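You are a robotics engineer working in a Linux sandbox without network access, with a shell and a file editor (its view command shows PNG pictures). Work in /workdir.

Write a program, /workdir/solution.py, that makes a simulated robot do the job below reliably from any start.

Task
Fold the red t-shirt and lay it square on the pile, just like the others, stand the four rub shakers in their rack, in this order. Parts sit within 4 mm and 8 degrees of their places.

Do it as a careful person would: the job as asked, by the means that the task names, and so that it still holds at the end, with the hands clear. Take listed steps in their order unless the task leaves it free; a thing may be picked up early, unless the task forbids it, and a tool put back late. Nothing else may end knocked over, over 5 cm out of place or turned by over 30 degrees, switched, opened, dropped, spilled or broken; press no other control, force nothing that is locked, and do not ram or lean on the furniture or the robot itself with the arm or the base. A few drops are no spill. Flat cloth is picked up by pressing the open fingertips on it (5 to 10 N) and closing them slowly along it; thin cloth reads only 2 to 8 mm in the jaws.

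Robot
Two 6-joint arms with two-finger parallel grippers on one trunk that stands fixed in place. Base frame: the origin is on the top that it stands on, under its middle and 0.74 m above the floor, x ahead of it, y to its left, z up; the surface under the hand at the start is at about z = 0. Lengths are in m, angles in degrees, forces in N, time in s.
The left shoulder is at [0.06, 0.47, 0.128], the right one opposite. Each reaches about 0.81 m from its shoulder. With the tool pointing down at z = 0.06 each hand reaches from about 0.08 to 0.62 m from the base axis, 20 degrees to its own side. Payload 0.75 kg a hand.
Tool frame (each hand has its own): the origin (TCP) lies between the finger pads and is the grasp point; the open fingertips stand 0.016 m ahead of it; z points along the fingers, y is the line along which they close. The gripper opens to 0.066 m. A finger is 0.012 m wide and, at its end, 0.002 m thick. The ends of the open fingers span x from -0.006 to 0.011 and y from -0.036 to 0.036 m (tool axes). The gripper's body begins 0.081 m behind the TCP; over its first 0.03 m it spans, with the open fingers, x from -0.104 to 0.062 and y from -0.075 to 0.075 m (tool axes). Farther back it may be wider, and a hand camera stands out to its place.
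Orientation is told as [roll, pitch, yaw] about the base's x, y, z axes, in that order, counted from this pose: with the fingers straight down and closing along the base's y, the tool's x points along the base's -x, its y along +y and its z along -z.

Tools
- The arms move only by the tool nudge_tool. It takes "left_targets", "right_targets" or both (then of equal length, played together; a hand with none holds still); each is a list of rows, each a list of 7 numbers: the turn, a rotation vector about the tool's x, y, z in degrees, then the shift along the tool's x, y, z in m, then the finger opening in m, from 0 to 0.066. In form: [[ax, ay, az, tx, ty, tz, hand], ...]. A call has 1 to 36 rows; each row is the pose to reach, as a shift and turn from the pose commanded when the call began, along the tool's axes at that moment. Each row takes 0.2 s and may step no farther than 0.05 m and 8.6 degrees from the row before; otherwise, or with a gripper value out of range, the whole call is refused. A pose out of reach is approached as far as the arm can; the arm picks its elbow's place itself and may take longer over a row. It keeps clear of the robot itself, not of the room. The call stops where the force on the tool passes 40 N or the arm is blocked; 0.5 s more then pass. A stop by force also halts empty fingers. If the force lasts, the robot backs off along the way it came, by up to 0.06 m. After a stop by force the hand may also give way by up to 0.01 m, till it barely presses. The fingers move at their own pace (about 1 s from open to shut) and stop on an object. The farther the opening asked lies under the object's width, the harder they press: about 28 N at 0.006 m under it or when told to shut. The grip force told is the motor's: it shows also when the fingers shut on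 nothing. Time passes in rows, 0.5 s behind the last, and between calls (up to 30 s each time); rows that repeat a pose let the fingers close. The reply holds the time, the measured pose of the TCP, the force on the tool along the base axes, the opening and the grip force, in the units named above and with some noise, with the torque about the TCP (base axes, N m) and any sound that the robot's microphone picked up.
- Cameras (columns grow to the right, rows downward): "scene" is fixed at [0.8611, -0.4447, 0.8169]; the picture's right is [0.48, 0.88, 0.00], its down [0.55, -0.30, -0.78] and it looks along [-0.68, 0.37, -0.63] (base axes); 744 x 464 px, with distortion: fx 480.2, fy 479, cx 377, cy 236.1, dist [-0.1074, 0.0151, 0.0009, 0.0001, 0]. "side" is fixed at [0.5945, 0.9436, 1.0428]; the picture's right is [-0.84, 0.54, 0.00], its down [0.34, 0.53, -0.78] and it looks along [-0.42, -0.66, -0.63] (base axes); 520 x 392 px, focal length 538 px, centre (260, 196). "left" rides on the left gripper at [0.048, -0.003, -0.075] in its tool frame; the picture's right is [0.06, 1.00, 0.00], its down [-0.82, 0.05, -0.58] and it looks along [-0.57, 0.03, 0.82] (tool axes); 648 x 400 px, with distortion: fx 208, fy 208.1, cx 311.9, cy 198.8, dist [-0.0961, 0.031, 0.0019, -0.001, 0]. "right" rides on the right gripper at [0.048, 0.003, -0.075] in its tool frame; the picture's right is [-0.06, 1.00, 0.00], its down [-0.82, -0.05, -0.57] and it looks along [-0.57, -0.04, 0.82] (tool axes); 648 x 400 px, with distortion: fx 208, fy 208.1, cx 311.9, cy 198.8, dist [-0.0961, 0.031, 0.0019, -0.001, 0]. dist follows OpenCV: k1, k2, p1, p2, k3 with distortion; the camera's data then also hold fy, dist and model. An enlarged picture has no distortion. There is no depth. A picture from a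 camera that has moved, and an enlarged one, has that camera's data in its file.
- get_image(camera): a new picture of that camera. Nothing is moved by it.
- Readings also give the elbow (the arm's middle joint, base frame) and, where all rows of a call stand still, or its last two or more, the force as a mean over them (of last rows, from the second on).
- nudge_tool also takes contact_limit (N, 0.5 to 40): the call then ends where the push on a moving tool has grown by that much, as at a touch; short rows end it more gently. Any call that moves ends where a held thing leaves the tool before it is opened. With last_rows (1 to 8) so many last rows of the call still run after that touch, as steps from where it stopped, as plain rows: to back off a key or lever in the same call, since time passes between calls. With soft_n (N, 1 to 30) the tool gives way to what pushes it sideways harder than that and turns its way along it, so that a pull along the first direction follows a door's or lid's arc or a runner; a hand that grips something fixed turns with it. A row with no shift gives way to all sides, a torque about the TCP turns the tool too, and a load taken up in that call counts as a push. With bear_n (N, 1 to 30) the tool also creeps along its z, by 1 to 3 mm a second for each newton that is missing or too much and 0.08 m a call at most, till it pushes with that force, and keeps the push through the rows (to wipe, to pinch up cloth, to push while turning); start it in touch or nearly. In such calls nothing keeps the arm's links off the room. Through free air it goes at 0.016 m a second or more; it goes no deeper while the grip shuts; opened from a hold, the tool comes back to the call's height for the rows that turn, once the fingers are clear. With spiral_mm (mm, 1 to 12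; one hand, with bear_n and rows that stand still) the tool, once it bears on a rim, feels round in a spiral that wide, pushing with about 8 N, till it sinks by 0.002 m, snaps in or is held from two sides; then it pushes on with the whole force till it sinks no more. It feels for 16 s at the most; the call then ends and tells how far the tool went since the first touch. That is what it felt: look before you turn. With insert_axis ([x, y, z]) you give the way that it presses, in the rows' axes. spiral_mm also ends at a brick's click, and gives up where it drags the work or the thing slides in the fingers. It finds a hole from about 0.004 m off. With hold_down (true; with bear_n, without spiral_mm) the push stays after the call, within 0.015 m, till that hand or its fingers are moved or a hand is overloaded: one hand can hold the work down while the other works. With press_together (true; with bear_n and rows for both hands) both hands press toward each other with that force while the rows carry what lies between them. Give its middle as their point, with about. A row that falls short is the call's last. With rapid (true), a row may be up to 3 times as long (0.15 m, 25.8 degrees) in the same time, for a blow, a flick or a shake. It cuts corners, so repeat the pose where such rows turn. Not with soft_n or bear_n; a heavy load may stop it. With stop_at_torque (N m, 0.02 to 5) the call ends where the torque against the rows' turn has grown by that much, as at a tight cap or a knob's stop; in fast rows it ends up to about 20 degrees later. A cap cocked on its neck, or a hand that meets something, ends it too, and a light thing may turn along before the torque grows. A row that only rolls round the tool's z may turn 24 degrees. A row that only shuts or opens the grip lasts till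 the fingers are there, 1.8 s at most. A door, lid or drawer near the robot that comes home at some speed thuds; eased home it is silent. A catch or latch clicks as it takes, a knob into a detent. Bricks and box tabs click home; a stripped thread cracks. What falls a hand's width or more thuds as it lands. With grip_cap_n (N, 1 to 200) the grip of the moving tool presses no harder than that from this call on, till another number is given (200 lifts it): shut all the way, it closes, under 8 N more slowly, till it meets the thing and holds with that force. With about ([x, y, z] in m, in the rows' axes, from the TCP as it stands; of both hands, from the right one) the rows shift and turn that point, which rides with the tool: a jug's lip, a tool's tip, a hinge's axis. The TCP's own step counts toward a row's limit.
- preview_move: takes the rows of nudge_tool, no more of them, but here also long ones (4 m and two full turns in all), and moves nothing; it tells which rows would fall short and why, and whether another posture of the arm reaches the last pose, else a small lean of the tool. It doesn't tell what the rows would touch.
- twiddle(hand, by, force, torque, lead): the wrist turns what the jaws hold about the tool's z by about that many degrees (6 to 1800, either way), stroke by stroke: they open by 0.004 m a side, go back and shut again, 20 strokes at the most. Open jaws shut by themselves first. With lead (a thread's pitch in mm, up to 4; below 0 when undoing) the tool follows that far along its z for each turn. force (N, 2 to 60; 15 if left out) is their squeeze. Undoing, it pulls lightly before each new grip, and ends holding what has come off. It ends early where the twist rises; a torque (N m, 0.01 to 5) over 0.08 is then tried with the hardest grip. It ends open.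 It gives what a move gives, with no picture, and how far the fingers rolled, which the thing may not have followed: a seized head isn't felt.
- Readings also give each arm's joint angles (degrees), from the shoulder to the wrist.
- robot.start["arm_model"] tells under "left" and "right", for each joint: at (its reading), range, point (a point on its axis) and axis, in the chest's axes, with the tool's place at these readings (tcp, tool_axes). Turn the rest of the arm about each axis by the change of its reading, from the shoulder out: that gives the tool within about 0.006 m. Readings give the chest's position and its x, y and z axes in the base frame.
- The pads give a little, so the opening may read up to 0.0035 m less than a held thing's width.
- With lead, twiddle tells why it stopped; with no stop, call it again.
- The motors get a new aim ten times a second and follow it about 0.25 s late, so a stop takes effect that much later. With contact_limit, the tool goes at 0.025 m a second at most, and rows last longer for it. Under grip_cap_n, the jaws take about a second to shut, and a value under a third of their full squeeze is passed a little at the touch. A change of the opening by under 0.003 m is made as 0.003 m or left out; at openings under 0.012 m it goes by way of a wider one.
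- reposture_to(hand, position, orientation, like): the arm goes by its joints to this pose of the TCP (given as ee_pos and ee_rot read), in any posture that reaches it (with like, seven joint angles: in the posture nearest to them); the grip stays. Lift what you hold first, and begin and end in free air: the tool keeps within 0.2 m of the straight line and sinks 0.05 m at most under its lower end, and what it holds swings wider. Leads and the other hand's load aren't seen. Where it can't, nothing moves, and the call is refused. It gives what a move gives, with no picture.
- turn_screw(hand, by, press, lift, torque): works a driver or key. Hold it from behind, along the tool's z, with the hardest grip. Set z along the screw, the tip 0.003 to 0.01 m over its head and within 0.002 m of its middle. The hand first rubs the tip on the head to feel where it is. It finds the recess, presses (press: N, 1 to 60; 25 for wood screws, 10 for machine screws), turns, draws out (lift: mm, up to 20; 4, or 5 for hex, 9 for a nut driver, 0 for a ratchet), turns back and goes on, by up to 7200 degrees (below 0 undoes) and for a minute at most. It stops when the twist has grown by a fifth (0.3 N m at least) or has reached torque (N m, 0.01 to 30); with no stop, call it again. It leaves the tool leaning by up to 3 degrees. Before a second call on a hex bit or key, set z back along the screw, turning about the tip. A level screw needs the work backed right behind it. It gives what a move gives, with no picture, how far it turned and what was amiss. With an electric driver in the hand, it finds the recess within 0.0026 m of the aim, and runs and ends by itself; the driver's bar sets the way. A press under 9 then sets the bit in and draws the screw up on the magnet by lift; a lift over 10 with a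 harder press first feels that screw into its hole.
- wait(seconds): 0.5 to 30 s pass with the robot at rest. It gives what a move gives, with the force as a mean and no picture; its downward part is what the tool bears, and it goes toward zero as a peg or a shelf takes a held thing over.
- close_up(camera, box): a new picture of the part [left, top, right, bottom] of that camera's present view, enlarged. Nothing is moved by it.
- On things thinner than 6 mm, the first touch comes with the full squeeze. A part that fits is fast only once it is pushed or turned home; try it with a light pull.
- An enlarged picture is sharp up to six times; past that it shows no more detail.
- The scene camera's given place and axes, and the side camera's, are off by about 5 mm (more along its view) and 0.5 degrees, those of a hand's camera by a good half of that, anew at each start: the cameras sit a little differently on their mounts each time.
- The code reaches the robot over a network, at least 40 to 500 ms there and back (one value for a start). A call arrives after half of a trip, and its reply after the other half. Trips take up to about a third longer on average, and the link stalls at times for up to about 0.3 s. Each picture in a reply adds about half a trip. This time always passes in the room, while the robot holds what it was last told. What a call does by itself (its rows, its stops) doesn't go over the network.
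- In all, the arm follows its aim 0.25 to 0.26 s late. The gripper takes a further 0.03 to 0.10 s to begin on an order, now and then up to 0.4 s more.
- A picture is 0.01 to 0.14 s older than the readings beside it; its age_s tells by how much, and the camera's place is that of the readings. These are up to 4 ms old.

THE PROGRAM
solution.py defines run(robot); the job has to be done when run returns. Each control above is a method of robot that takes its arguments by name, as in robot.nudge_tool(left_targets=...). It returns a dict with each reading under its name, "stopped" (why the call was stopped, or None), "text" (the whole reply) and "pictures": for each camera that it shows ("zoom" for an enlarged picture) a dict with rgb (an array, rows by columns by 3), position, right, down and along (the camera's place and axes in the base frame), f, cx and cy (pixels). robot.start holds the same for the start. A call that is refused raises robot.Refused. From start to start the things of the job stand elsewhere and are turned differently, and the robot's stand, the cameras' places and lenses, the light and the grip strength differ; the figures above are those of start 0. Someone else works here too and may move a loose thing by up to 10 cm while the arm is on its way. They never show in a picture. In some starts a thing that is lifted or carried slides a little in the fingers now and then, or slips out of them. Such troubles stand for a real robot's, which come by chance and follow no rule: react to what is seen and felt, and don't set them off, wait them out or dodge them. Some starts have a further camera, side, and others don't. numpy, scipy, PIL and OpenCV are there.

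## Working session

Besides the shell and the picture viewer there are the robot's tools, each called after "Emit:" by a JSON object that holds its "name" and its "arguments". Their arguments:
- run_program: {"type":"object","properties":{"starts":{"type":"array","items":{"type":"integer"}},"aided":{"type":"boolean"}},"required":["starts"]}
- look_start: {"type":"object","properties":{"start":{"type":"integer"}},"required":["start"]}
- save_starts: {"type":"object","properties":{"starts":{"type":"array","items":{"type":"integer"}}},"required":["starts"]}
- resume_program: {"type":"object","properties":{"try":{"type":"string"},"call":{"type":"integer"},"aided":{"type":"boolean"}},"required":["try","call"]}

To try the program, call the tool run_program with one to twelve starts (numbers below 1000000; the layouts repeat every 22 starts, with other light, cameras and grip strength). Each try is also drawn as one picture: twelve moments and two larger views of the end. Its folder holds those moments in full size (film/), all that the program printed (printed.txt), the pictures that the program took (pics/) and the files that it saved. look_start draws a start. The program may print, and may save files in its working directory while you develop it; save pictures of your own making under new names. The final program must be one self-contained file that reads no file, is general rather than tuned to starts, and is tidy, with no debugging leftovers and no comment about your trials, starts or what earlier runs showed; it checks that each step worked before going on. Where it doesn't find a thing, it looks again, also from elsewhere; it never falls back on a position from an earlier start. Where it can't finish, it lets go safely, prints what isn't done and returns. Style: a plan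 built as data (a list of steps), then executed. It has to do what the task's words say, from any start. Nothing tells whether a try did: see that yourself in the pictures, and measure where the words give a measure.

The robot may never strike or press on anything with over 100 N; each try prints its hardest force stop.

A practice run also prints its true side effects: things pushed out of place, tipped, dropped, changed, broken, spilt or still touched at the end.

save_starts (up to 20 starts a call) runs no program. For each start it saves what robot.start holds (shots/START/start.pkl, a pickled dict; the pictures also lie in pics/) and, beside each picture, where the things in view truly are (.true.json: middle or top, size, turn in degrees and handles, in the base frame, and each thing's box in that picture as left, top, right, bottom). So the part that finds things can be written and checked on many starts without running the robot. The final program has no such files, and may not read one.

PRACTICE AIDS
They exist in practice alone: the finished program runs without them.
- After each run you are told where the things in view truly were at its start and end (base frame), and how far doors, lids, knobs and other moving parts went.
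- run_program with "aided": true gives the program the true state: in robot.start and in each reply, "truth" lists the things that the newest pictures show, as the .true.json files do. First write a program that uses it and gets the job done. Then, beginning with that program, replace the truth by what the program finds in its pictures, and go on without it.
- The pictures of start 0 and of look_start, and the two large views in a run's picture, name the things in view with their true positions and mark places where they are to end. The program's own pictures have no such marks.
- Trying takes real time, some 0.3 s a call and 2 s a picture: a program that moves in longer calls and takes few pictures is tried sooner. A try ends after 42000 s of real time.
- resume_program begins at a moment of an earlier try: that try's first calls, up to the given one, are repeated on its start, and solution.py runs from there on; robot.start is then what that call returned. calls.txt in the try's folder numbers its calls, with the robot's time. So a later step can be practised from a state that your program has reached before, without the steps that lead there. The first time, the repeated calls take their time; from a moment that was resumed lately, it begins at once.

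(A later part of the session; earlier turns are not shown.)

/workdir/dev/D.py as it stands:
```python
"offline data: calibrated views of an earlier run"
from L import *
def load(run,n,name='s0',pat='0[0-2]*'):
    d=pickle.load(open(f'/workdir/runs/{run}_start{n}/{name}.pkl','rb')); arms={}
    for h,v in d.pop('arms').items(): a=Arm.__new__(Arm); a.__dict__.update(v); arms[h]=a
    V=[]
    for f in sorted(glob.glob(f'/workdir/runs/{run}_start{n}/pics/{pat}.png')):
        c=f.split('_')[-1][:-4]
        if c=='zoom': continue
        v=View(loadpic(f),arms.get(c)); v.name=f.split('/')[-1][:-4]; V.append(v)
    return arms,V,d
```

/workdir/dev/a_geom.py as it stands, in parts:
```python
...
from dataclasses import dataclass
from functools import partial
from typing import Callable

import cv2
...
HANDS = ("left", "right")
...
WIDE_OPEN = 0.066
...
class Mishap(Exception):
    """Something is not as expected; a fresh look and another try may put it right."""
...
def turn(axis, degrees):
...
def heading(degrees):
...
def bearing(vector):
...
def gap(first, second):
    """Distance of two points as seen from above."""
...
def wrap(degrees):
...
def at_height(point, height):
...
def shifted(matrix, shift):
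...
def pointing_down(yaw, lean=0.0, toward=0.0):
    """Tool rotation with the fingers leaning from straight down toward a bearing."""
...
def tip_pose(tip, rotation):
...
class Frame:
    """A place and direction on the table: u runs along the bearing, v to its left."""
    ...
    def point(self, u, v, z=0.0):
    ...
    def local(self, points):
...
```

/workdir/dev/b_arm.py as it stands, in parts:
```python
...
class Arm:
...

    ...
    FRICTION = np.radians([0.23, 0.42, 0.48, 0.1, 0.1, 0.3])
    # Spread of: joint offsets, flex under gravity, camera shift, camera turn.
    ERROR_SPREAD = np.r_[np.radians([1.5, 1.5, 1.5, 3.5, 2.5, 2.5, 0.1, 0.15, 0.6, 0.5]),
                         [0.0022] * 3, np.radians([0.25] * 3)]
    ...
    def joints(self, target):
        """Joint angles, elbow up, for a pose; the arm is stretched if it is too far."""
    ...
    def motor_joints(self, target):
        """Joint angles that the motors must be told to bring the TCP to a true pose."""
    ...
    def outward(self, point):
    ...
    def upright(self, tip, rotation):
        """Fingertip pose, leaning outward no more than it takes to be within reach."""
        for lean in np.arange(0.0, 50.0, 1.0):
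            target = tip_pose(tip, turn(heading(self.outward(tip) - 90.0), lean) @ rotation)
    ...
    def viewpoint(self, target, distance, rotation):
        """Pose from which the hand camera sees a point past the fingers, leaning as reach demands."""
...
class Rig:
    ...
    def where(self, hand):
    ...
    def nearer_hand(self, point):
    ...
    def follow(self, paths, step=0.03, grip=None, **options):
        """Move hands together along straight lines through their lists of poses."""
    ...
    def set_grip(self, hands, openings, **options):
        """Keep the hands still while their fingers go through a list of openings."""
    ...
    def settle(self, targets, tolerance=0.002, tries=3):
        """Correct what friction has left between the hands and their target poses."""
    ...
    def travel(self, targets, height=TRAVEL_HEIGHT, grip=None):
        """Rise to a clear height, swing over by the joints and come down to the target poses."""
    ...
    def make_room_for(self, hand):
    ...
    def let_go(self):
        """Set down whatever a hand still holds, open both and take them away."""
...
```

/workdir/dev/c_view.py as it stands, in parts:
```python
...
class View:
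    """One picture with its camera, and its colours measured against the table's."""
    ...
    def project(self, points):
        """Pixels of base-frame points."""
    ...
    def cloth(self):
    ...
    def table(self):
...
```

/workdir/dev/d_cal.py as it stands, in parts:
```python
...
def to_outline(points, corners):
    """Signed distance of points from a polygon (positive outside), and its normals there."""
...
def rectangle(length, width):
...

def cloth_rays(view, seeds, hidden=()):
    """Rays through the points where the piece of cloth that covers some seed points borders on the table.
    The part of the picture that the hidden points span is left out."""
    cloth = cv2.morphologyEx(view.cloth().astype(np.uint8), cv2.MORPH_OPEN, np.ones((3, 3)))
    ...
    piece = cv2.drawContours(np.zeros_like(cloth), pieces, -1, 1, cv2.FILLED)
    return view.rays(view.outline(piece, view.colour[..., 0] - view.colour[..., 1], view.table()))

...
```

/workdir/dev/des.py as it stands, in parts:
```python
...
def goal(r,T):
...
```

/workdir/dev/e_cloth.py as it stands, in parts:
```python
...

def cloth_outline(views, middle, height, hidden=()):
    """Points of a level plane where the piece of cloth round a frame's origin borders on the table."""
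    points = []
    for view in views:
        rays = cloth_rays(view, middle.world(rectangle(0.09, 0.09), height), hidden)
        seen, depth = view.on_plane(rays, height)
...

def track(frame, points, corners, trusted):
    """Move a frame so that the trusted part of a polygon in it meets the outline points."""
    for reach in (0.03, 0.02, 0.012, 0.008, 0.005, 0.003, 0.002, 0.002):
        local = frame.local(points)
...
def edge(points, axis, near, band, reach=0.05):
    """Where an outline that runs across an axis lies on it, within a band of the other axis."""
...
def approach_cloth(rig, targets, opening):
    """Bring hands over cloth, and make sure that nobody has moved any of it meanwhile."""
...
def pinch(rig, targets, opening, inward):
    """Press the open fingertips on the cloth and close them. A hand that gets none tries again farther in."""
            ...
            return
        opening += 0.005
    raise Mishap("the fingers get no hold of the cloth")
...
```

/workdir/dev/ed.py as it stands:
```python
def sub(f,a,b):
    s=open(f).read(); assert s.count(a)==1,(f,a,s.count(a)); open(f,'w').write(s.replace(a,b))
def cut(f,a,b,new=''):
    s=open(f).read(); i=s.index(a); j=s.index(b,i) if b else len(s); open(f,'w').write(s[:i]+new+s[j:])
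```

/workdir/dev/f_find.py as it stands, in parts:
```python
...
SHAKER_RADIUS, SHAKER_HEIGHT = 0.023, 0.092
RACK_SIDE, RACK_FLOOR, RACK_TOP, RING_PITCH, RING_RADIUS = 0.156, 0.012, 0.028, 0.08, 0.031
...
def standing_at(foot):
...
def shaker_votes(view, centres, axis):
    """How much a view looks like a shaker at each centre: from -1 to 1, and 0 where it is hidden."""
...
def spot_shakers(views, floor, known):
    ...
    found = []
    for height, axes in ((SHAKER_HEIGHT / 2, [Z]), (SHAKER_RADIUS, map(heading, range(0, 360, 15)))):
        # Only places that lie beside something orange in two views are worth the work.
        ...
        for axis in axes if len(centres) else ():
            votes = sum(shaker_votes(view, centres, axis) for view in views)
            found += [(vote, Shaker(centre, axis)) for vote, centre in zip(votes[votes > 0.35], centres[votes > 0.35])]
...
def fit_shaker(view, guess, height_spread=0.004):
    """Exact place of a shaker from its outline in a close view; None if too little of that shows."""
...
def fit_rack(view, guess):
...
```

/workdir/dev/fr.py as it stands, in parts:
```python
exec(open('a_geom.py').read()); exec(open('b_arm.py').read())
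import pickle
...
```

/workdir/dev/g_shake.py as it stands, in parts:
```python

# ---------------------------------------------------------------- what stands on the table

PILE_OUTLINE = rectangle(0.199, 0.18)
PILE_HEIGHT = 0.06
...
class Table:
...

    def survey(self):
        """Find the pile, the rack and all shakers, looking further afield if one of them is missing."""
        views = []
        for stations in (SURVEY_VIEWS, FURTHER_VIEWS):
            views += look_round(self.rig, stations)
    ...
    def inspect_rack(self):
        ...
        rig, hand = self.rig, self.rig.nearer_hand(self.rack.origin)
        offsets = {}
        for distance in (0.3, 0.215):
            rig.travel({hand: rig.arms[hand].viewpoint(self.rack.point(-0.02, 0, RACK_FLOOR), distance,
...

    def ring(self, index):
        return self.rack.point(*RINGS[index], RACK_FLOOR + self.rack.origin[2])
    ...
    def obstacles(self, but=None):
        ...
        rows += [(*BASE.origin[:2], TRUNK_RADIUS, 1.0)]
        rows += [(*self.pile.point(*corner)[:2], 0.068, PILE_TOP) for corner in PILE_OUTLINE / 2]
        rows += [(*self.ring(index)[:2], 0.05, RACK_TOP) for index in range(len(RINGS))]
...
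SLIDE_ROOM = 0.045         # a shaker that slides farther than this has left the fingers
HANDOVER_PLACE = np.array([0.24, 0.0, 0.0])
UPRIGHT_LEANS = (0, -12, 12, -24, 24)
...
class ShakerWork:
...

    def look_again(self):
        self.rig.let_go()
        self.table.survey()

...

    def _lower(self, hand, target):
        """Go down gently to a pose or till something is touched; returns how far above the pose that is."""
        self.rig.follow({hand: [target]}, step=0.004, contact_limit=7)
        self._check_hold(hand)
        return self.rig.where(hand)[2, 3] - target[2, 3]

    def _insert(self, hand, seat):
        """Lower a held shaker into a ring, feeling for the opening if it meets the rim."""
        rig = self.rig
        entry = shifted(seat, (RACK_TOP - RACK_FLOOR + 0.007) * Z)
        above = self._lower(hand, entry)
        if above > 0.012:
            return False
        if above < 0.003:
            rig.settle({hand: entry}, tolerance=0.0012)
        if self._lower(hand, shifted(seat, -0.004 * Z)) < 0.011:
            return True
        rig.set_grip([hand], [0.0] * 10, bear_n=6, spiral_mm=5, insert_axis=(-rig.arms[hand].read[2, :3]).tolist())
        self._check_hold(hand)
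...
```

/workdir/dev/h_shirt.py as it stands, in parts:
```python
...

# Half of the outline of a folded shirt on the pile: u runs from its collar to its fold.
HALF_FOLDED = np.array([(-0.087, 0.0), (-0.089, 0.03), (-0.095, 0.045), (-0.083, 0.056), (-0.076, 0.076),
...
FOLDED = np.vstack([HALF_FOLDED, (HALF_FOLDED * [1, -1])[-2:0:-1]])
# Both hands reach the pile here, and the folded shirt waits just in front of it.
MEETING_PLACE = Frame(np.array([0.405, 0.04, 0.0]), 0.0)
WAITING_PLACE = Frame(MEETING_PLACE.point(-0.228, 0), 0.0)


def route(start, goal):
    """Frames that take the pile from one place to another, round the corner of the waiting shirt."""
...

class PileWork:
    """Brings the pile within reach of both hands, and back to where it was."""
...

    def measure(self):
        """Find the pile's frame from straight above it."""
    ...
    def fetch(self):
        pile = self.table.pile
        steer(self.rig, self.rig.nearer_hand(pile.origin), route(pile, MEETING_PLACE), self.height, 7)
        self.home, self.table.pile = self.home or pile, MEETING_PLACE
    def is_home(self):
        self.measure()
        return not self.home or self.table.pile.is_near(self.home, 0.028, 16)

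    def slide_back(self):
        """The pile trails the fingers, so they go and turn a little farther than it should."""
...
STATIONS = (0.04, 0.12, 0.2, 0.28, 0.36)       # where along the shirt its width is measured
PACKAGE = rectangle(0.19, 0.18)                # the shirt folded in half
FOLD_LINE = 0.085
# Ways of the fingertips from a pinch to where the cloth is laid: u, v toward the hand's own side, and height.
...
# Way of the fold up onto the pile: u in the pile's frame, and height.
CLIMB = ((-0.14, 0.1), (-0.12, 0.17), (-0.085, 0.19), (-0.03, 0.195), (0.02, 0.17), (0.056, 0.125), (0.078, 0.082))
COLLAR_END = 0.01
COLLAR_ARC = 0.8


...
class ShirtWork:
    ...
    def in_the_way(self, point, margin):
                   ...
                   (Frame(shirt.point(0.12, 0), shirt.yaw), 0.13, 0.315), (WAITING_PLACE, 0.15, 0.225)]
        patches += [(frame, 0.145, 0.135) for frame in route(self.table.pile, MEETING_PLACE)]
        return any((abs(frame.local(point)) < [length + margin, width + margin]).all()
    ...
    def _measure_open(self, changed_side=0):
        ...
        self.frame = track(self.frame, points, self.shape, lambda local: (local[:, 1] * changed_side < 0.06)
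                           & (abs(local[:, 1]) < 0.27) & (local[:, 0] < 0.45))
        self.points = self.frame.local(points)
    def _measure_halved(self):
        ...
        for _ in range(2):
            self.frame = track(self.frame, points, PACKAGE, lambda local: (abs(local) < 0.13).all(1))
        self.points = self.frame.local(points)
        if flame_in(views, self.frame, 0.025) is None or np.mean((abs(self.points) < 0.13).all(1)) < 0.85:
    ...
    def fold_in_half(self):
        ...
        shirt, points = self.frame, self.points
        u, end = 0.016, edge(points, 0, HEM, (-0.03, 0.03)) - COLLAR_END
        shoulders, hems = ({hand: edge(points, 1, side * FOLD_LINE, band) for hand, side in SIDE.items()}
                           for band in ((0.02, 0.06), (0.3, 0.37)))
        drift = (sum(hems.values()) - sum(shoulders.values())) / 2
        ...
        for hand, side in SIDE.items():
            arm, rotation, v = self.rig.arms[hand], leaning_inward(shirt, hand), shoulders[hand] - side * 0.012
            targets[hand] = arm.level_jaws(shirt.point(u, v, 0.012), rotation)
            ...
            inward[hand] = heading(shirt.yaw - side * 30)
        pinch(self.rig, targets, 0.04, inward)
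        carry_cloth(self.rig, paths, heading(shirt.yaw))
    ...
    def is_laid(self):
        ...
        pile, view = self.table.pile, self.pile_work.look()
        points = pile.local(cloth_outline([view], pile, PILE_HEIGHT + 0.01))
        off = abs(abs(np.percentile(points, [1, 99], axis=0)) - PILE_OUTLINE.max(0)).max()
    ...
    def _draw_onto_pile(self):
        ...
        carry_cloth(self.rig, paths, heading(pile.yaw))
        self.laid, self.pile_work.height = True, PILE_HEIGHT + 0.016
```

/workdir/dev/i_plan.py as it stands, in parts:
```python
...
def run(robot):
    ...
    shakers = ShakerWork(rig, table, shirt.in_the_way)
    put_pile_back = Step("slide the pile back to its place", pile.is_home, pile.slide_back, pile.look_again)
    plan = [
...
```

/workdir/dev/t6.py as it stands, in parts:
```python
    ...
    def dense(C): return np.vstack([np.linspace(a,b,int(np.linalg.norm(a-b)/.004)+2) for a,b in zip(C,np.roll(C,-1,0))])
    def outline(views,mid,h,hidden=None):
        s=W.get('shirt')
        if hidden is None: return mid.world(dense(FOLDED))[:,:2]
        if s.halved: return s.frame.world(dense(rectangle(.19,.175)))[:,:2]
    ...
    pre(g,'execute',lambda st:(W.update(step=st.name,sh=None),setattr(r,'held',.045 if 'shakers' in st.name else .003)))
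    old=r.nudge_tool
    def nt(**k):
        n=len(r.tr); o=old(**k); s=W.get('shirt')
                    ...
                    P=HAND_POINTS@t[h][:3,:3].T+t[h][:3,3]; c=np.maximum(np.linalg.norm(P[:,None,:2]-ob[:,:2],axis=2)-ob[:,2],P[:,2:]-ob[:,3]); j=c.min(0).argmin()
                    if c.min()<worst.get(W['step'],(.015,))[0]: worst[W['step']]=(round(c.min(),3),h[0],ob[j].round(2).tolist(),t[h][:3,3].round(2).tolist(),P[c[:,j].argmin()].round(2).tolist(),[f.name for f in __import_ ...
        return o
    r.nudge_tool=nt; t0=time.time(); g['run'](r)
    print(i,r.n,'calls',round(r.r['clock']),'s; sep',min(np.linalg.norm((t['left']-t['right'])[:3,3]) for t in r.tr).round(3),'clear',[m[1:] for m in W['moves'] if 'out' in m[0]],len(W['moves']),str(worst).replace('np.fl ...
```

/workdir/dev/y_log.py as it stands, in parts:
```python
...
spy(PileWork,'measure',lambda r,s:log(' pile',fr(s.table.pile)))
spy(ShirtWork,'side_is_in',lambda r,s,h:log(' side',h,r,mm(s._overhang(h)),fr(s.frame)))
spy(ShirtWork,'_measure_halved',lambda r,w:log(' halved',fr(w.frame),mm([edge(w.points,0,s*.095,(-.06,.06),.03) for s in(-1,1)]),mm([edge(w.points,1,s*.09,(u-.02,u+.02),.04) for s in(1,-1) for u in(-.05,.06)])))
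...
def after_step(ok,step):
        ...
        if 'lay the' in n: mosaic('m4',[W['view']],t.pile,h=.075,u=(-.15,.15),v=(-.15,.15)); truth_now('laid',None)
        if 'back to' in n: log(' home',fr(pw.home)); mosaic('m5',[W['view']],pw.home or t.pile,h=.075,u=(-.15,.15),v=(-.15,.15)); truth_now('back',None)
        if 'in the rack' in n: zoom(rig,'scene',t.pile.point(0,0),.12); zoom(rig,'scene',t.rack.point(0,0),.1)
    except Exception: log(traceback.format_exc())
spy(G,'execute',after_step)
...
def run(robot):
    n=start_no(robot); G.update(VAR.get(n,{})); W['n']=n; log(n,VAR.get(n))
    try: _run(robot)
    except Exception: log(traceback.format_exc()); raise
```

View /tmp/a.png

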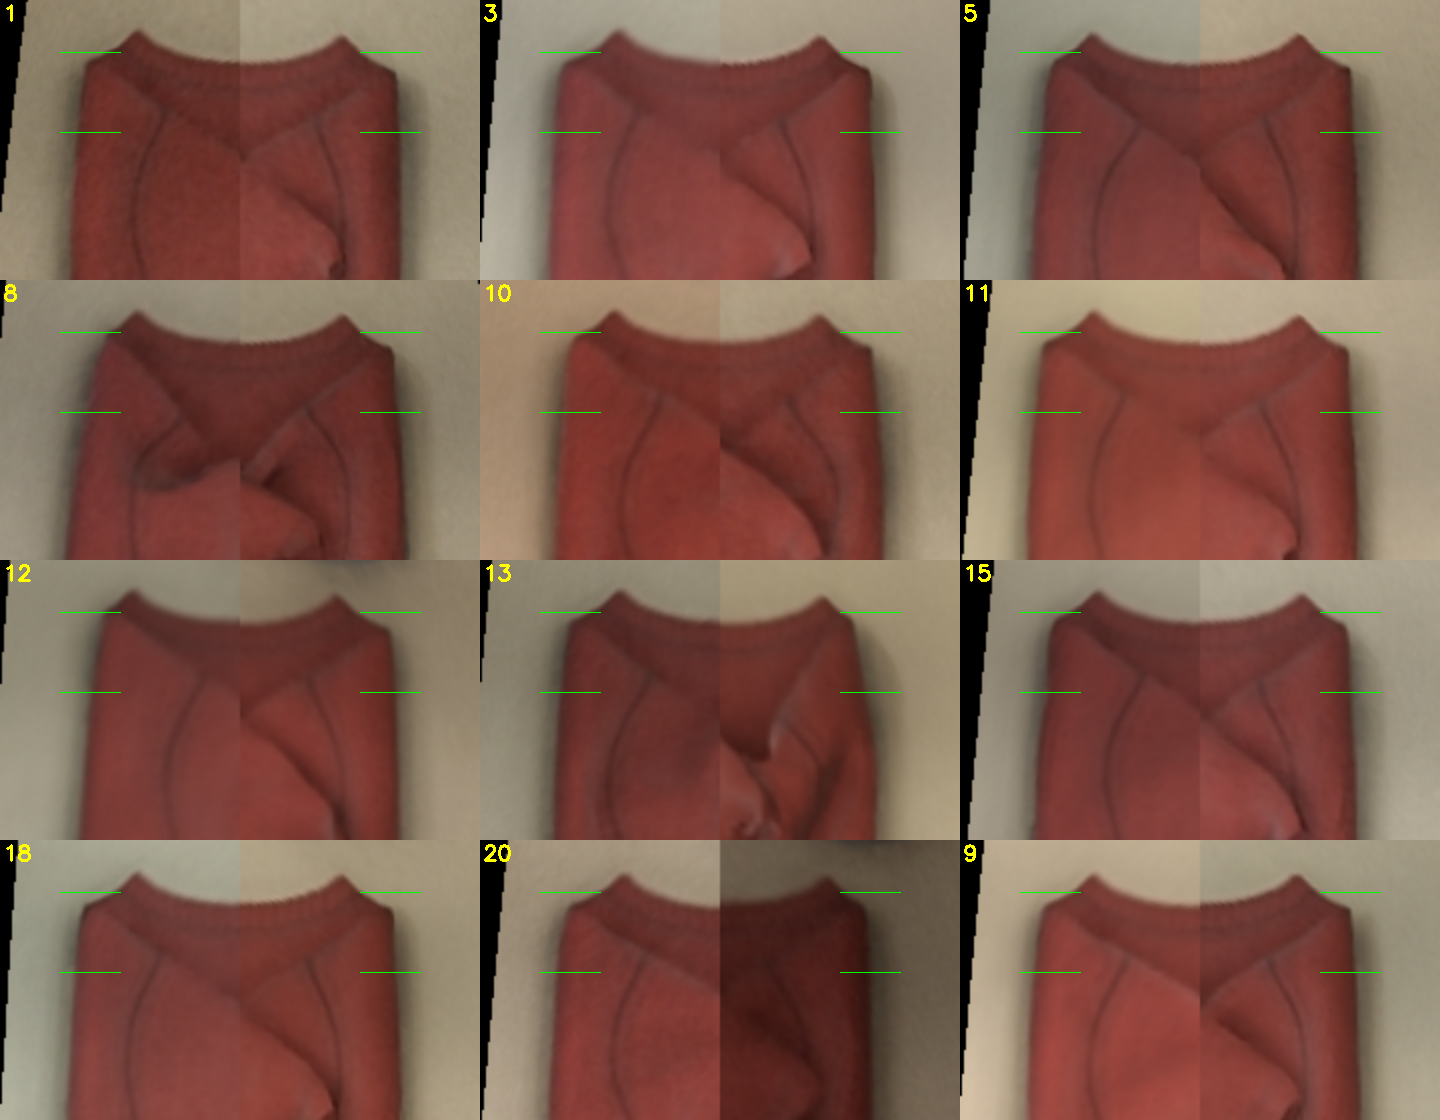

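```bash
cd /workdir/dev; ls ../runs/016_start13/pics | head -n 60 | tr '\n' ' '; cat > t25.py <<'E'
from D import *
arms,V,d=load('016',13,'arms','0[2-4]*'); print([v.name for v in V])
a=arms['left']; sh=Frame(np.array([.114,.036,0]),5.6); R=leaning_inward(sh,'left')
for l in (0,-5,-10,5): t=tip_pose(np.array([.12,.11,.012]),R@turn(Y,l)); print(l,np.degrees(a.joints(t)).round(),np.degrees(a.motor_joints(t)).round())
c=np.array([[.318,.533,.046]]); l=np.array([[.304,.498,.023]])
ims=[]
for v in V:
    p=v.project(c)[0]
    if 0<p[0]<v.rgb.shape[1] and 0<p[1]<v.rgb.shape[0]:
        print(v.name,shaker_votes(v,c,Z),shaker_votes(v,l,heading(75)))
        im=cv2.copyMakeBorder(v.rgb[...,::-1],50,50,50,50,0); p=p.astype(int); im=cv2.resize(im[p[1]:p[1]+100,p[0]:p[0]+100],(300,300)); cv2.putText(im,v.name,(3,20),0,.7,(0,255,255),2); ims.append(im)
ims+=[ims[0]*0]*(-len(ims)%5); cv2.imwrite('/tmp/a.png',np.vstack([np.hstack(ims[i:i+5]) for i in range(0,len(ims),5)]))
E
python3 -W ignore t25.py
```

```text
000_left.json 000_left.png 000_right.json 000_right.png 000_scene.json 000_scene.png 000_side.json 000_side.png 001_scene.json 001_scene.png 002_side.json 002_side.png 003_left.json 003_left.png 004_right.json 004_right.png 007_left.json 007_left.png 008_right.json 008_right.png 010_left.json 010_left.png 011_right.json 011_right.png 014_left.json 014_left.png 015_right.json 015_right.png 018_left.json 018_left.png 019_right.json 019_right.png 021_left.json 021_left.png 022_right.json 022_right.png 025_left.json 025_left.png 026_right.json 026_right.png 029_left.json 029_left.png 030_right.json 030_right.png 032_left.json 032_left.png 034_right.json 034_right.png 036_left.json 036_left.png 037_right.json 037_right.png 040_left.json 040_left.png 041_right.json 041_right.png 042_scene.json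 042_scene.png 043_side.json 043_side.png ['021_left', '022_right', '025_left', '026_right', '029_left', '030_right', '032_left', '034_right', '036_left', '037_right', '040_left', '041_right', '042_scene', '043_side', '045_right', '048_right']
0 [-79. -78. 126. -11.  14.  15.] [-78. -79. 126. -15.  13.  16.]
-5 [-79. -78. 130. -29.   6.  34.] [-77. -79. 130. -33.   5.  35.]
-10 [ -78.  -79.  134. -128.    5.  133.] [ -77.  -79.  133. -132.    4.  134.]
5 [-79. -77. 122.  -5.  21.  10.] [-78. -77. 122. -10.  20.  11.]
021_left [0.43] [-0.15]
030_right [0.05] [-0.05]
032_left [0.11] [0.15]
036_left [0.12] [0.]
040_left [0.5] [0.7]
042_scene [0.17] [0.15]
043_side [0.05] [0.05]
```

View /tmp/a.png

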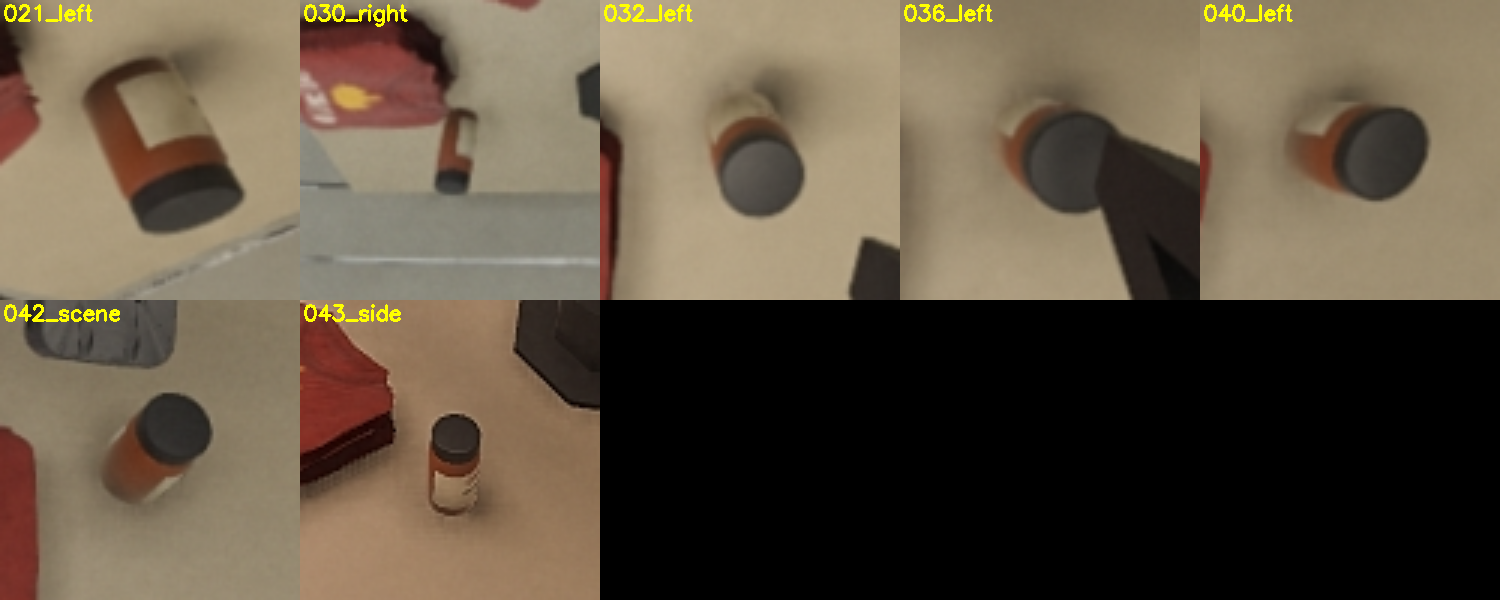

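```bash
cd /workdir/dev; mkdir -p v16; cp [a-i]_*.py v16/; python3 - <<'E'
from ed import *
# reach: lean either way
sub('b_arm.py','''    ERROR_SPREAD = np.r_''','''    ERROR_SPREAD = np.r_''')
sub('b_arm.py','''    # Spread of: joint''','''    LEANS = sorted(range(-15, 50), key=abs)                   # outward, the smallest first
    # Spread of: joint''')
sub('b_arm.py','''leaning outward no more than it takes to be within reach."""
        for lean in np.arange(0.0, 50.0, 1.0):''','''leaning no more than it takes to be within reach."""
        for lean in self.LEANS:''')
sub('b_arm.py','''        for lean in np.arange(0.0, 50.0, 1.0):''','''        for lean in self.LEANS:''')
# outlines
sub('d_cal.py','''def cloth_rays(view, seeds, hidden=()):
    """Rays through the points where the piece of cloth that covers some seed points borders on the table.
    The part of the picture that the hidden points span is left out."""''','''def cloth_rays(view, seeds, hidden=(), ground=View.table):
    """Rays through the points where the piece of cloth that covers some seed points borders on a ground.
    The part of the picture that the hidden points span is left out."""''')
sub('d_cal.py',"view.colour[..., 0] - view.colour[..., 1], view.table()))","view.colour[..., 0] - view.colour[..., 1], ground(view)))")
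sub('e_cloth.py','''def cloth_outline(views, middle, height, hidden=()):
    """Points of a level plane where the piece of cloth round a frame's origin borders on the table."""''','''def cloth_outline(views, middle, height, **options):
    """Outline, in a level plane, of the piece of cloth round a frame's origin."""''')
sub('e_cloth.py',"height), hidden)","height), **options)")
sub('e_cloth.py','''def track(frame, points, corners, trusted):
    """Move a frame so that the trusted part of a polygon in it meets the outline points."""
    for reach in (0.03, 0.02, 0.012, 0.008, 0.005, 0.003, 0.002, 0.002):''','''def track(frame, points, corners, trusted, slack):
    """Move a frame so that the trusted part of a polygon in it meets the outline points, give or take a slack."""
    for reach in (*np.geomspace(0.035, slack, 7), slack):''')
cut('h_shirt.py',"# Half of the outline of a folded shirt","# Both hands reach")
sub('h_shirt.py','''WAITING_PLACE = Frame(MEETING_PLACE.point(-0.228, 0), 0.0)
''','''WAITING_PLACE = Frame(MEETING_PLACE.point(-0.228, 0), 0.0)
PACKAGE = rectangle(0.19, 0.18)                # outline of a folded shirt: u runs from its collar to its fold
''')
sub('h_shirt.py','''PACKAGE = rectangle(0.19, 0.18)                # the shirt folded in half
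''','')
cut('h_shirt.py','''def route(start, goal):''','''class PileWork''','''def route(start):
    """Frames that take the pile to the meeting place, round the corner of the waiting shirt."""
    aside = start.origin[1] - MEETING_PLACE.origin[1]
    corner = Frame(MEETING_PLACE.point(0, aside - 0.03 * np.sign(aside)), 0.6 * start.yaw)
    stops = [start, corner, MEETING_PLACE] if abs(aside) > 0.12 else [start, MEETING_PLACE]
    return [start] + [first.toward(second, share) for first, second in zip(stops, stops[1:]) for share in (0.5, 1)]


def pushed_way(start, goal, side):
    """Frames through which a push toward one of its sides takes the pile as near to a goal as it can.
    The pile goes square to the fingers and turns slowly with them."""
    frames = [start]
    while frames[-1].local(goal.origin) @ heading(side)[:2] > 0.005:
        last = frames[-1]
        aimed = last.yaw + wrap(bearing(last.local(goal.origin)) - side)
        yaw = np.clip(np.clip(aimed, goal.yaw - 10, goal.yaw + 10), last.yaw - 1, last.yaw + 1)
        frames.append(Frame(last.origin + 0.01 * heading(yaw + side), yaw))
    return frames


def pushing_poses(arm, frames, side, obstacles):
    """Poses of the open fingertips, low against the pile: first with a gap, then for each frame that is in reach."""
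    depth = abs(PILE_OUTLINE.max(0) @ heading(side)[:2])
    reverse = 180 * (abs(wrap(frames[0].yaw + side - arm.outward(frames[0].origin))) > 110)
    poses = []
    for frame, room in zip([frames[0], *frames], [0.04] + [0.0] * len(frames)):
        toward = frame.yaw + side
        tip = at_height(frame.origin - (depth + room) * heading(toward), 0.011)
        leaning = (tip_pose(tip, pointing_down(toward + reverse, lean, toward)) for lean in range(20, 37, 2))
        target = next(filter(arm.reaches, leaning), None)
        if target is None or clearance(target, obstacles) < 0.005:
            break
        poses.append(target)
    return poses


''')
cut('h_shirt.py','''    def measure(self):''','''    def look_again(self):''','''    def outline(self, view, height):
        return cloth_outline([view], self.table.pile, height, ground=lambda view: ~view.cloth())

    def measure(self):
        """Find the pile's frame from straight above it."""
        for _ in range(3):
            before, points = self.table.pile, self.outline(self.look(), self.height - 0.01)
            pile = track(before, points, PACKAGE, lambda local: (abs(local) < 0.15).all(1), 0.015)
            points = pile.local(points)
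            if np.mean(abs(to_outline(points[(abs(points) < 0.15).all(1)], PACKAGE)[0]) < 0.015) < 0.6:
                raise Mishap("the pile is not where it was")
            self.table.pile = pile
            if gap(pile.origin, before.origin) < 0.025:
                return

''')
sub('h_shirt.py',"route(pile, MEETING_PLACE), self.height, 7)","route(pile), self.height, 7)")
sub('h_shirt.py',"route(self.table.pile, MEETING_PLACE)]","route(self.table.pile)]")
cut('h_shirt.py','''    def slide_back(self):''','''# ------''','''    def push_back(self):
        """Make the push that brings the pile nearest to its place. A push from the side leaves the shirt alone."""
        rig, pile, pushes = self.rig, self.table.pile, []
        for hand, side in product(HANDS, (0, 90, 180, 270)):
            frames = pushed_way(pile, self.home, side)
            poses = pushing_poses(rig.arms[hand], frames, side, self.table.obstacles(but=pile))
            if len(poses) > 2:
                pushes.append((hand, poses, frames[len(poses) - 2]))
        if not pushes:
            raise Mishap("no hand can get behind the pile")
        hand, poses, end = min(pushes, key=lambda push: gap(push[2].origin, self.home.origin))
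        rig.make_room_for(hand)
        approach_cloth(rig, {hand: shifted(poses[0], 0.11 * Z)}, WIDE_OPEN)
        rig.follow({hand: poses}, step=0.015)
        rig.follow({hand: [shifted(rig.where(hand), 0.8 * (poses[0] - poses[1])[:3, 3] + 0.01 * Z)]}, step=0.015)
        self.table.pile = end


''')
sub('a_geom.py',"from functools import partial\n","from functools import partial\nfrom itertools import product\n")
sub('i_plan.py','Step("slide the pile back to its place", pile.is_home, pile.slide_back, pile.look_again)','Step("push the pile back to its place", pile.is_home, pile.push_back, pile.look_again, 8)')
sub('h_shirt.py',"(local[:, 0] < 0.45))","(local[:, 0] < 0.45), 0.002)")
sub('h_shirt.py',"lambda local: (abs(local) < 0.13).all(1))\n        self.points","lambda local: (abs(local) < 0.13).all(1), 0.008)\n        self.points")
sub('h_shirt.py',"points = pile.local(cloth_outline([view], pile, PILE_HEIGHT + 0.01))","points = pile.local(self.pile_work.outline(view, PILE_TOP - 0.015))")
sub('h_shirt.py',"self.laid, self.pile_work.height = True, PILE_HEIGHT + 0.016","self.laid, self.pile_work.height = True, PILE_TOP - 0.005")
sub('h_shirt.py',"(0.056, 0.125), (0.078, 0.082))","(0.053, 0.125), (0.074, 0.082))")
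# shoulder grip
sub('h_shirt.py',"COLLAR_ARC = 0.8\n","COLLAR_ARC = 0.9\nSHOULDER = (0.022, 0.016, 0.052)\n")
sub('h_shirt.py',"u, end = 0.016, edge(points, 0, HEM, (-0.03, 0.03)) - COLLAR_END","u, end = SHOULDER[0], edge(points, 0, HEM, (-0.03, 0.03)) - COLLAR_END - (SHOULDER[0] - 0.016)")
sub('h_shirt.py',"shoulders[hand] - side * 0.012","shoulders[hand] - side * SHOULDER[1]")
sub('h_shirt.py',"for band in ((0.02, 0.06), (0.3, 0.37)))","for band in ((0.015, 0.045), (0.3, 0.37)))")
sub('h_shirt.py',"pinch(self.rig, targets, 0.04, inward)","pinch(self.rig, targets, SHOULDER[2], inward)")
sub('e_cloth.py',"opening += 0.005","opening = min(opening + 0.007, WIDE_OPEN)")
# shakers
sub('g_shake.py',"for corner in PILE_OUTLINE / 2]","for corner in PILE_OUTLINE / 2 if self.pile is not but]")
sub('f_find.py','''    for height, axes in ((SHAKER_HEIGHT / 2, [Z]), (SHAKER_RADIUS, map(heading, range(0, 360, 15)))):''','''    for height, odds, axes in ((SHAKER_HEIGHT / 2, 1.0, [Z]), (SHAKER_RADIUS, 0.6, map(heading, range(0, 360, 15)))):''')
sub('f_find.py',"votes = sum(shaker_votes(view, centres, axis) for view in views)","votes = odds * sum(shaker_votes(view, centres, axis) for view in views)")
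sub('g_shake.py','''    def survey(self):
        """Find the pile, the rack and all shakers, looking further afield if one of them is missing."""
        views = []
        for stations in (SURVEY_VIEWS, FURTHER_VIEWS):''','''    def survey(self, rounds=(SURVEY_VIEWS, FURTHER_VIEWS)):
        """Find the pile, the rack and all shakers, looking further afield if one of them is missing."""
        views = []
        for stations in rounds:''')
sub('g_shake.py','''        self.rig.let_go()
        self.table.survey()''','''        self.rig.let_go()
        self.table.survey([SURVEY_VIEWS + FURTHER_VIEWS])''')
cut('g_shake.py','''        offsets = {}
''','''    def ring(''','''        offsets, found = {}, None
        for distance in (0.3, 0.215):
            rig.travel({hand: rig.arms[hand].viewpoint(self.rack.point(-0.02, 0, RACK_FLOOR), distance,
                                                       pointing_down(self.rack.yaw))}, grip=WIDE_OPEN)
            view = rig.look(hand)
            found = fit_rack(view, self.rack) or found
            self.rack = found or self.rack
            for index in range(len(RINGS)):
                seat = standing_at(self.ring(index))
                seen = fit_shaker(view, seat, height_spread=0.012)
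                if seen:
                    offsets[index] = seen.centre - seat.centre
        filled = [index for index, offset in offsets.items() if np.hypot(*offset[:2]) < 0.01 and offset[2] < 0.008]
        # A nearly full rack is hidden by its shakers, which then vouch for its place.
        if not found and len(filled) < 3:
            raise Mishap("the rack is not where it was")
        self.filled = filled

''')
cut('g_shake.py','''    def _lower(self''','''        rig.set_grip([hand], [0.0] * 10''','''    def _lower(self, hand, target):
        """Go down gently to a pose or till something is touched; returns how far above the pose that is.
        The first stretch is not felt for, since the joints' friction turns round in it."""
        self.rig.follow({hand: [shifted(self.rig.where(hand), -RUN_IN * Z)]}, step=0.004)
        self.rig.follow({hand: [target]}, step=0.004, contact_limit=9)
        self._check_hold(hand)
        return self.rig.where(hand)[2, 3] - target[2, 3]

    def _insert(self, hand, seat):
        """Lower a held shaker into a ring, feeling for the opening if it meets the rim."""
        rig = self.rig
        entry = shifted(seat, (RACK_TOP - RACK_FLOOR + 0.007 + RUN_IN) * Z)
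        rig.follow({hand: [entry]}, step=0.008)
        rig.settle({hand: entry}, tolerance=0.0012)
        above = self._lower(hand, shifted(seat, -0.004 * Z))
        if not 0.011 < above < 0.032:
            return above < 0.032
''')
sub('g_shake.py',"HANDOVER_PLACE =","RUN_IN = 0.012             # way that the arm takes to settle into a new direction\nHANDOVER_PLACE =")
sub('t6.py',"def outline(views,mid,h,hidden=None):","def outline(views,mid,h,hidden=None,ground=None):")
sub('t6.py',"dense(FOLDED)","dense(PACKAGE)")
sub('t6.py',"    old=r.nudge_tool\n","    pre(g['PileWork'],'is_home',lambda s:W.setdefault('push',[]).append([*(1000*s.home.local(s.table.pile.origin)).round(),round(s.table.pile.yaw-s.home.yaw)]))\n    old=r.nudge_tool\n")
sub('t6.py',"'clear',[m[1:] for m in W['moves'] if 'out' in m[0]]","'push',np.array(W['push']).astype(int).tolist()")
sub('t6.py',",t[h][:3,3].round(2).tolist(),P[c[:,j].argmin()].round(2).tolist(),[f.name for f in __import__('traceback').extract_stack()[-8:-3]])",")")
E
grep -n "_insert" -A16 g_shake.py | tail -n 22; python3 -W ignore t6.py $(seq 0 10) > /tmp/o1 & python3 -W ignore t6.py $(seq 11 21) > /tmp/o2; wait; cat /tmp/o1 /tmp/o2
```

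```text
271-        rig.follow({hand: [blend(backed_off(target), target, 0.25), target]}, step=0.012)
272-        rig.settle({hand: target}, tolerance=0.0015)
273-        rig.set_grip([hand], [0.0])
274-        self._check_hold(hand)
--
322:    def _insert(self, hand, seat):
323-        """Lower a held shaker into a ring, feeling for the opening if it meets the rim."""
324-        rig = self.rig
325-        entry = shifted(seat, (RACK_TOP - RACK_FLOOR + 0.007 + RUN_IN) * Z)
326-        rig.follow({hand: [entry]}, step=0.008)
327-        rig.settle({hand: entry}, tolerance=0.0012)
328-        above = self._lower(hand, shifted(seat, -0.004 * Z))
329-        if not 0.011 < above < 0.032:
330-            return above < 0.032
331-        rig.set_grip([hand], [0.0] * 10, bear_n=6, spiral_mm=5, insert_axis=(-rig.arms[hand].read[2, :3]).tolist())
332-        self._check_hold(hand)
333-        return rig.where(hand)[2, 3] - seat[2, 3] < 0.007
334-
335-    def _put_aside(self, hand, shaker, lean):
336-        """Stand a held shaker on the nearest bare place."""
337-        arm, here, obstacles = self.rig.arms[hand], self.rig.where(hand), self.table.obstacles(shaker)
338-        place = first_place(arm, map(standing_at, self.table.free_spots(arm, here[:3, 3], shaker)), lean, obstacles)
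push the pile back to its place: no hand can get behind the pile
push the pile back to its place: no hand can get behind the pile
push the pile back to its place: no hand can get behind the pile
push the pile back to its place: no hand can get behind the pile
push the pile back to its place: no hand can get behind the pile
push the pile back to its place: no hand can get behind the pile
Not done: push the pile back to its place
Not done: stand the shakers in the rack
0 155 calls 314 s; sep 0.136 push [[124, -236, 17], [88, -50, 10], [77, 9, 10], [209, -665, 17], [209, -665, 17], [209, -665, 17], [209, -665, 17], [209, -665, 17], [209, -665, 17]] 1 {}
1 236 calls 466 s; sep 0.136 push [[-92, -372, -16], [-58, -195, -10], [-24, 2, -10]] 7 {"fold the shirt's right side in": ((0.004), 'r', [0.32, -0.26, 0.05, 0.03])}
2 231 calls 453 s; sep 0.136 push [[63, -301, 9], [32, -124, 10], [9, 4, 10]] 7 {}
3 247 calls 481 s; sep 0.136 push [[-49, -240, -14], [-16, -63, -10], [-4, 6, -10]] 8 {}
push the pile back to its place: no hand can get behind the pile
push the pile back to its place: no hand can get behind the pile
push the pile back to its place: no hand can get behind the pile
push the pile back to its place: no hand can get behind the pile
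push the pile back to its place: no hand can get behind the pile
push the pile back to its place: no hand can get behind the pile
Not done: push the pile back to its place
Not done: stand the shakers in the rack
4 156 calls 323 s; sep 0.136 push [[164, -307, 22], [120, -123, 10], [95, 15, 10], [248, -634, 22], [248, -634, 22], [248, -634, 22], [248, -634, 22], [248, -634, 22], [248, -634, 22]] 1 {}
5 245 calls 482 s; sep 0.136 push [[-46, -335, -10], [-21, -157, -8], [0, 2, -8]] 8 {}
6 240 calls 481 s; sep 0.136 push [[67, -362, 8], [36, -185, 10], [3, 2, 10]] 7 {}
7 239 calls 459 s; sep 0.136 push [[43, -265, 6], [14, -87, 9], [0, 2, 9]] 7 {"fold the shirt's right side in": ((0.011), 'r', [0.32, -0.36, 0.05, 0.03])}
8 247 calls 482 s; sep 0.136 push [[-18, -262, -7], [-5, -82, -4], [0, -2, -4]] 8 {}
9 247 calls 488 s; sep 0.136 push [[4, -385, -1], [2, -205, 1], [0, 5, 1]] 8 {}
10 261 calls 497 s; sep 0.136 push [[32, -220, 1], [9, -52, 10], [1, -3, 10]] 9 {}
11 244 calls 478 s; sep 0.136 push [[-48, -352, -11], [-23, -174, -8], [1, 4, -8]] 8 {"fold the shirt's right side in": ((0.004), 'r', [0.32, -0.26, 0.05, 0.03])}
12 241 calls 473 s; sep 0.136 push [[-6, -250, -7], [-1, -70, -1], [0, 0, -1]] 8 {'fold the shirt in half': ((0.002), 'l', [0.0, 0.0, 0.05, 1.0])}
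13 237 calls 466 s; sep 0.136 push [[-2, -324, -1], [-1, -144, 0], [0, -4, 0]] 7 {}
14 232 calls 457 s; sep 0.136 push [[-7, -237, -2], [-2, -57, -2], [0, 3, -2]] 7 {}
15 251 calls 494 s; sep 0.136 push [[34, -369, 4], [17, -189, 5], [0, 0, 5]] 8 {}
16 229 calls 455 s; sep 0.136 push [[37, -280, 1], [16, -112, 8], [0, -3, 8]] 7 {}
17 251 calls 492 s; sep 0.136 push [[-40, -251, -10], [-12, -73, -9], [-1, -4, -9]] 9 {}
18 247 calls 487 s; sep 0.136 push [[81, -218, 4], [53, -40, 10], [44, 9, 10], [5, 2, 10]] 8 {"fold the shirt's right side in": ((0.005), 'r', [0.27, -0.36, 0.05, 0.03]), 'fold the shirt in half': ((0.01), 'l', [0.0, 0.0, 0.05, 1.0])}
19 248 calls 484 s; sep 0.136 push [[-14, -387, -1], [-7, -207, -2], [0, 3, -2]] 8 {}
20 254 calls 502 s; sep 0.136 push [[84, -259, -2], [68, -100, 10], [8, -107, 4], [0, 3, 4]] 8 {'fold the shirt in half': ((-0.001), 'l', [0.0, 0.0, 0.05, 1.0])}
21 249 calls 492 s; sep 0.136 push [[80, -234, 9], [48, -57, 10], [38, 2, 10], [-2, -3, 6]] 8 {}
```

```bash
cd /workdir/dev; python3 - <<'E'
from ed import *
sub('h_shirt.py',"goal.yaw - 10, goal.yaw + 10","goal.yaw - 16, goal.yaw + 16")
sub('h_shirt.py',"self.home, 0.028, 16)","self.home, 0.028, 21)")
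sub('h_shirt.py',"for lean in range(20, 37, 2))","for lean in PUSH_LEANS)")
sub('h_shirt.py',"PACKAGE = rect","PUSH_LEANS = sorted(range(14, 37, 2), key=lambda lean: abs(lean - 20))\nPACKAGE = rect")
sub('h_shirt.py','''        if not pushes:
            raise Mishap("no hand can get behind the pile")
        hand, poses, end = min(pushes, key=lambda push: gap(push[2].origin, self.home.origin))
        rig.make_room_for(hand)
''','''        if pushes:
            self._push(*min(pushes, key=lambda push: gap(push[2].origin, self.home.origin)))
        else:
            steer(rig, rig.nearer_hand(pile.origin), [pile, self.home], self.height, 16)
            self.table.pile = self.home

    def _push(self, hand, poses, end):
        rig = self.rig
        rig.make_room_for(hand)
''')
sub('h_shirt.py','''        """Make the push that brings the pile nearest to its place. A push from the side leaves the shirt alone."""''','''        """Make the push that brings the pile nearest to its place. A push from the side leaves the shirt
        alone; only where no hand gets behind the pile is it slid by its top."""''')
sub('t6.py',"    old=r.nudge_tool\n","    pre(g,'steer',lambda *a:a[-1]==16 and print('TOP'))\n    old=r.nudge_tool\n")
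E
python3 -W ignore t6.py 0 4 2 18 > /tmp/o1 & python3 -W ignore t6.py 20 21 1 3 > /tmp/o2; wait; cat /tmp/o1 /tmp/o2 | cut -c1-150
```

```text
0 235 calls 462 s; sep 0.136 push [[124, -236, 17], [75, -63, 16], [53, 14, 16], [4, 1, 15]] 7 {}
4 247 calls 487 s; sep 0.136 push [[164, -307, 22], [109, -125, 16], [68, 19, 16], [0, 0, 16]] 7 {'stand the shakers in the rack': ((0.014), 'l', [0.0
2 231 calls 453 s; sep 0.136 push [[63, -301, 9], [26, -125, 12], [-1, 3, 12]] 7 {}
18 247 calls 487 s; sep 0.136 push [[81, -218, 4], [49, -62, 16], [29, 6, 16], [0, -2, 13]] 8 {"fold the shirt's right side in": ((0.005), 'r', [0.27,
20 254 calls 502 s; sep 0.136 push [[84, -259, -2], [68, -110, 13], [19, -119, 8], [0, -1, 9]] 8 {'fold the shirt in half': ((-0.001), 'l', [0.0, 0.0,
21 245 calls 481 s; sep 0.136 push [[80, -234, 9], [34, -61, 16], [14, 7, 16]] 8 {}
1 236 calls 466 s; sep 0.136 push [[-92, -372, -16], [-49, -197, -14], [-1, -3, -14]] 7 {"fold the shirt's right side in": ((0.004), 'r', [0.32, -0.26
3 247 calls 481 s; sep 0.136 push [[-49, -240, -14], [-13, -64, -11], [1, 5, -11]] 8 {}
```

```bash
cd /workdir/dev; cat > z1.py <<'E'
H1=dict(SHOULDER=(.022,.016,.052)); H2=dict(SHOULDER=(.026,.016,.046))
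VAR.update({0:H1,4:H2,16:H1,17:H2,19:H1,8:H1,13:H1,15:H2,9:H1,3:H2,20:H1,5:H1})
E
python3 - <<'E'
from ed import *
sub('y_log.py',"        if 'in the rack' in n: zoom(rig,'scene',t.pile.point(0,0),.12); zoom(rig,'scene',t.rack.point(0,0),.1)\n","")
sub('y_log.py',"    try: _run(robot)\n","    try: _run(robot); zoom(W['rig'],'scene',W['Table'].pile.point(0,0),.12); zoom(W['rig'],'scene',W['Table'].rack.point(0,0),.1)\n")
sub('y_log.py',"mosaic('m5',[W['view']],pw.home or t.pile,","mosaic('m5',[W['view']],t.pile,")
sub('y_log.py',"spy(ShirtWork,'side_is_in'","spy(PileWork,'_push',lambda r,s,h,p,e:log(' push',h,len(p),fr(e)))\nspy(ShirtWork,'side_is_in'")
E
./mkf y_log.py z1.py
```

```text
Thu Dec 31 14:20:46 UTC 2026
```

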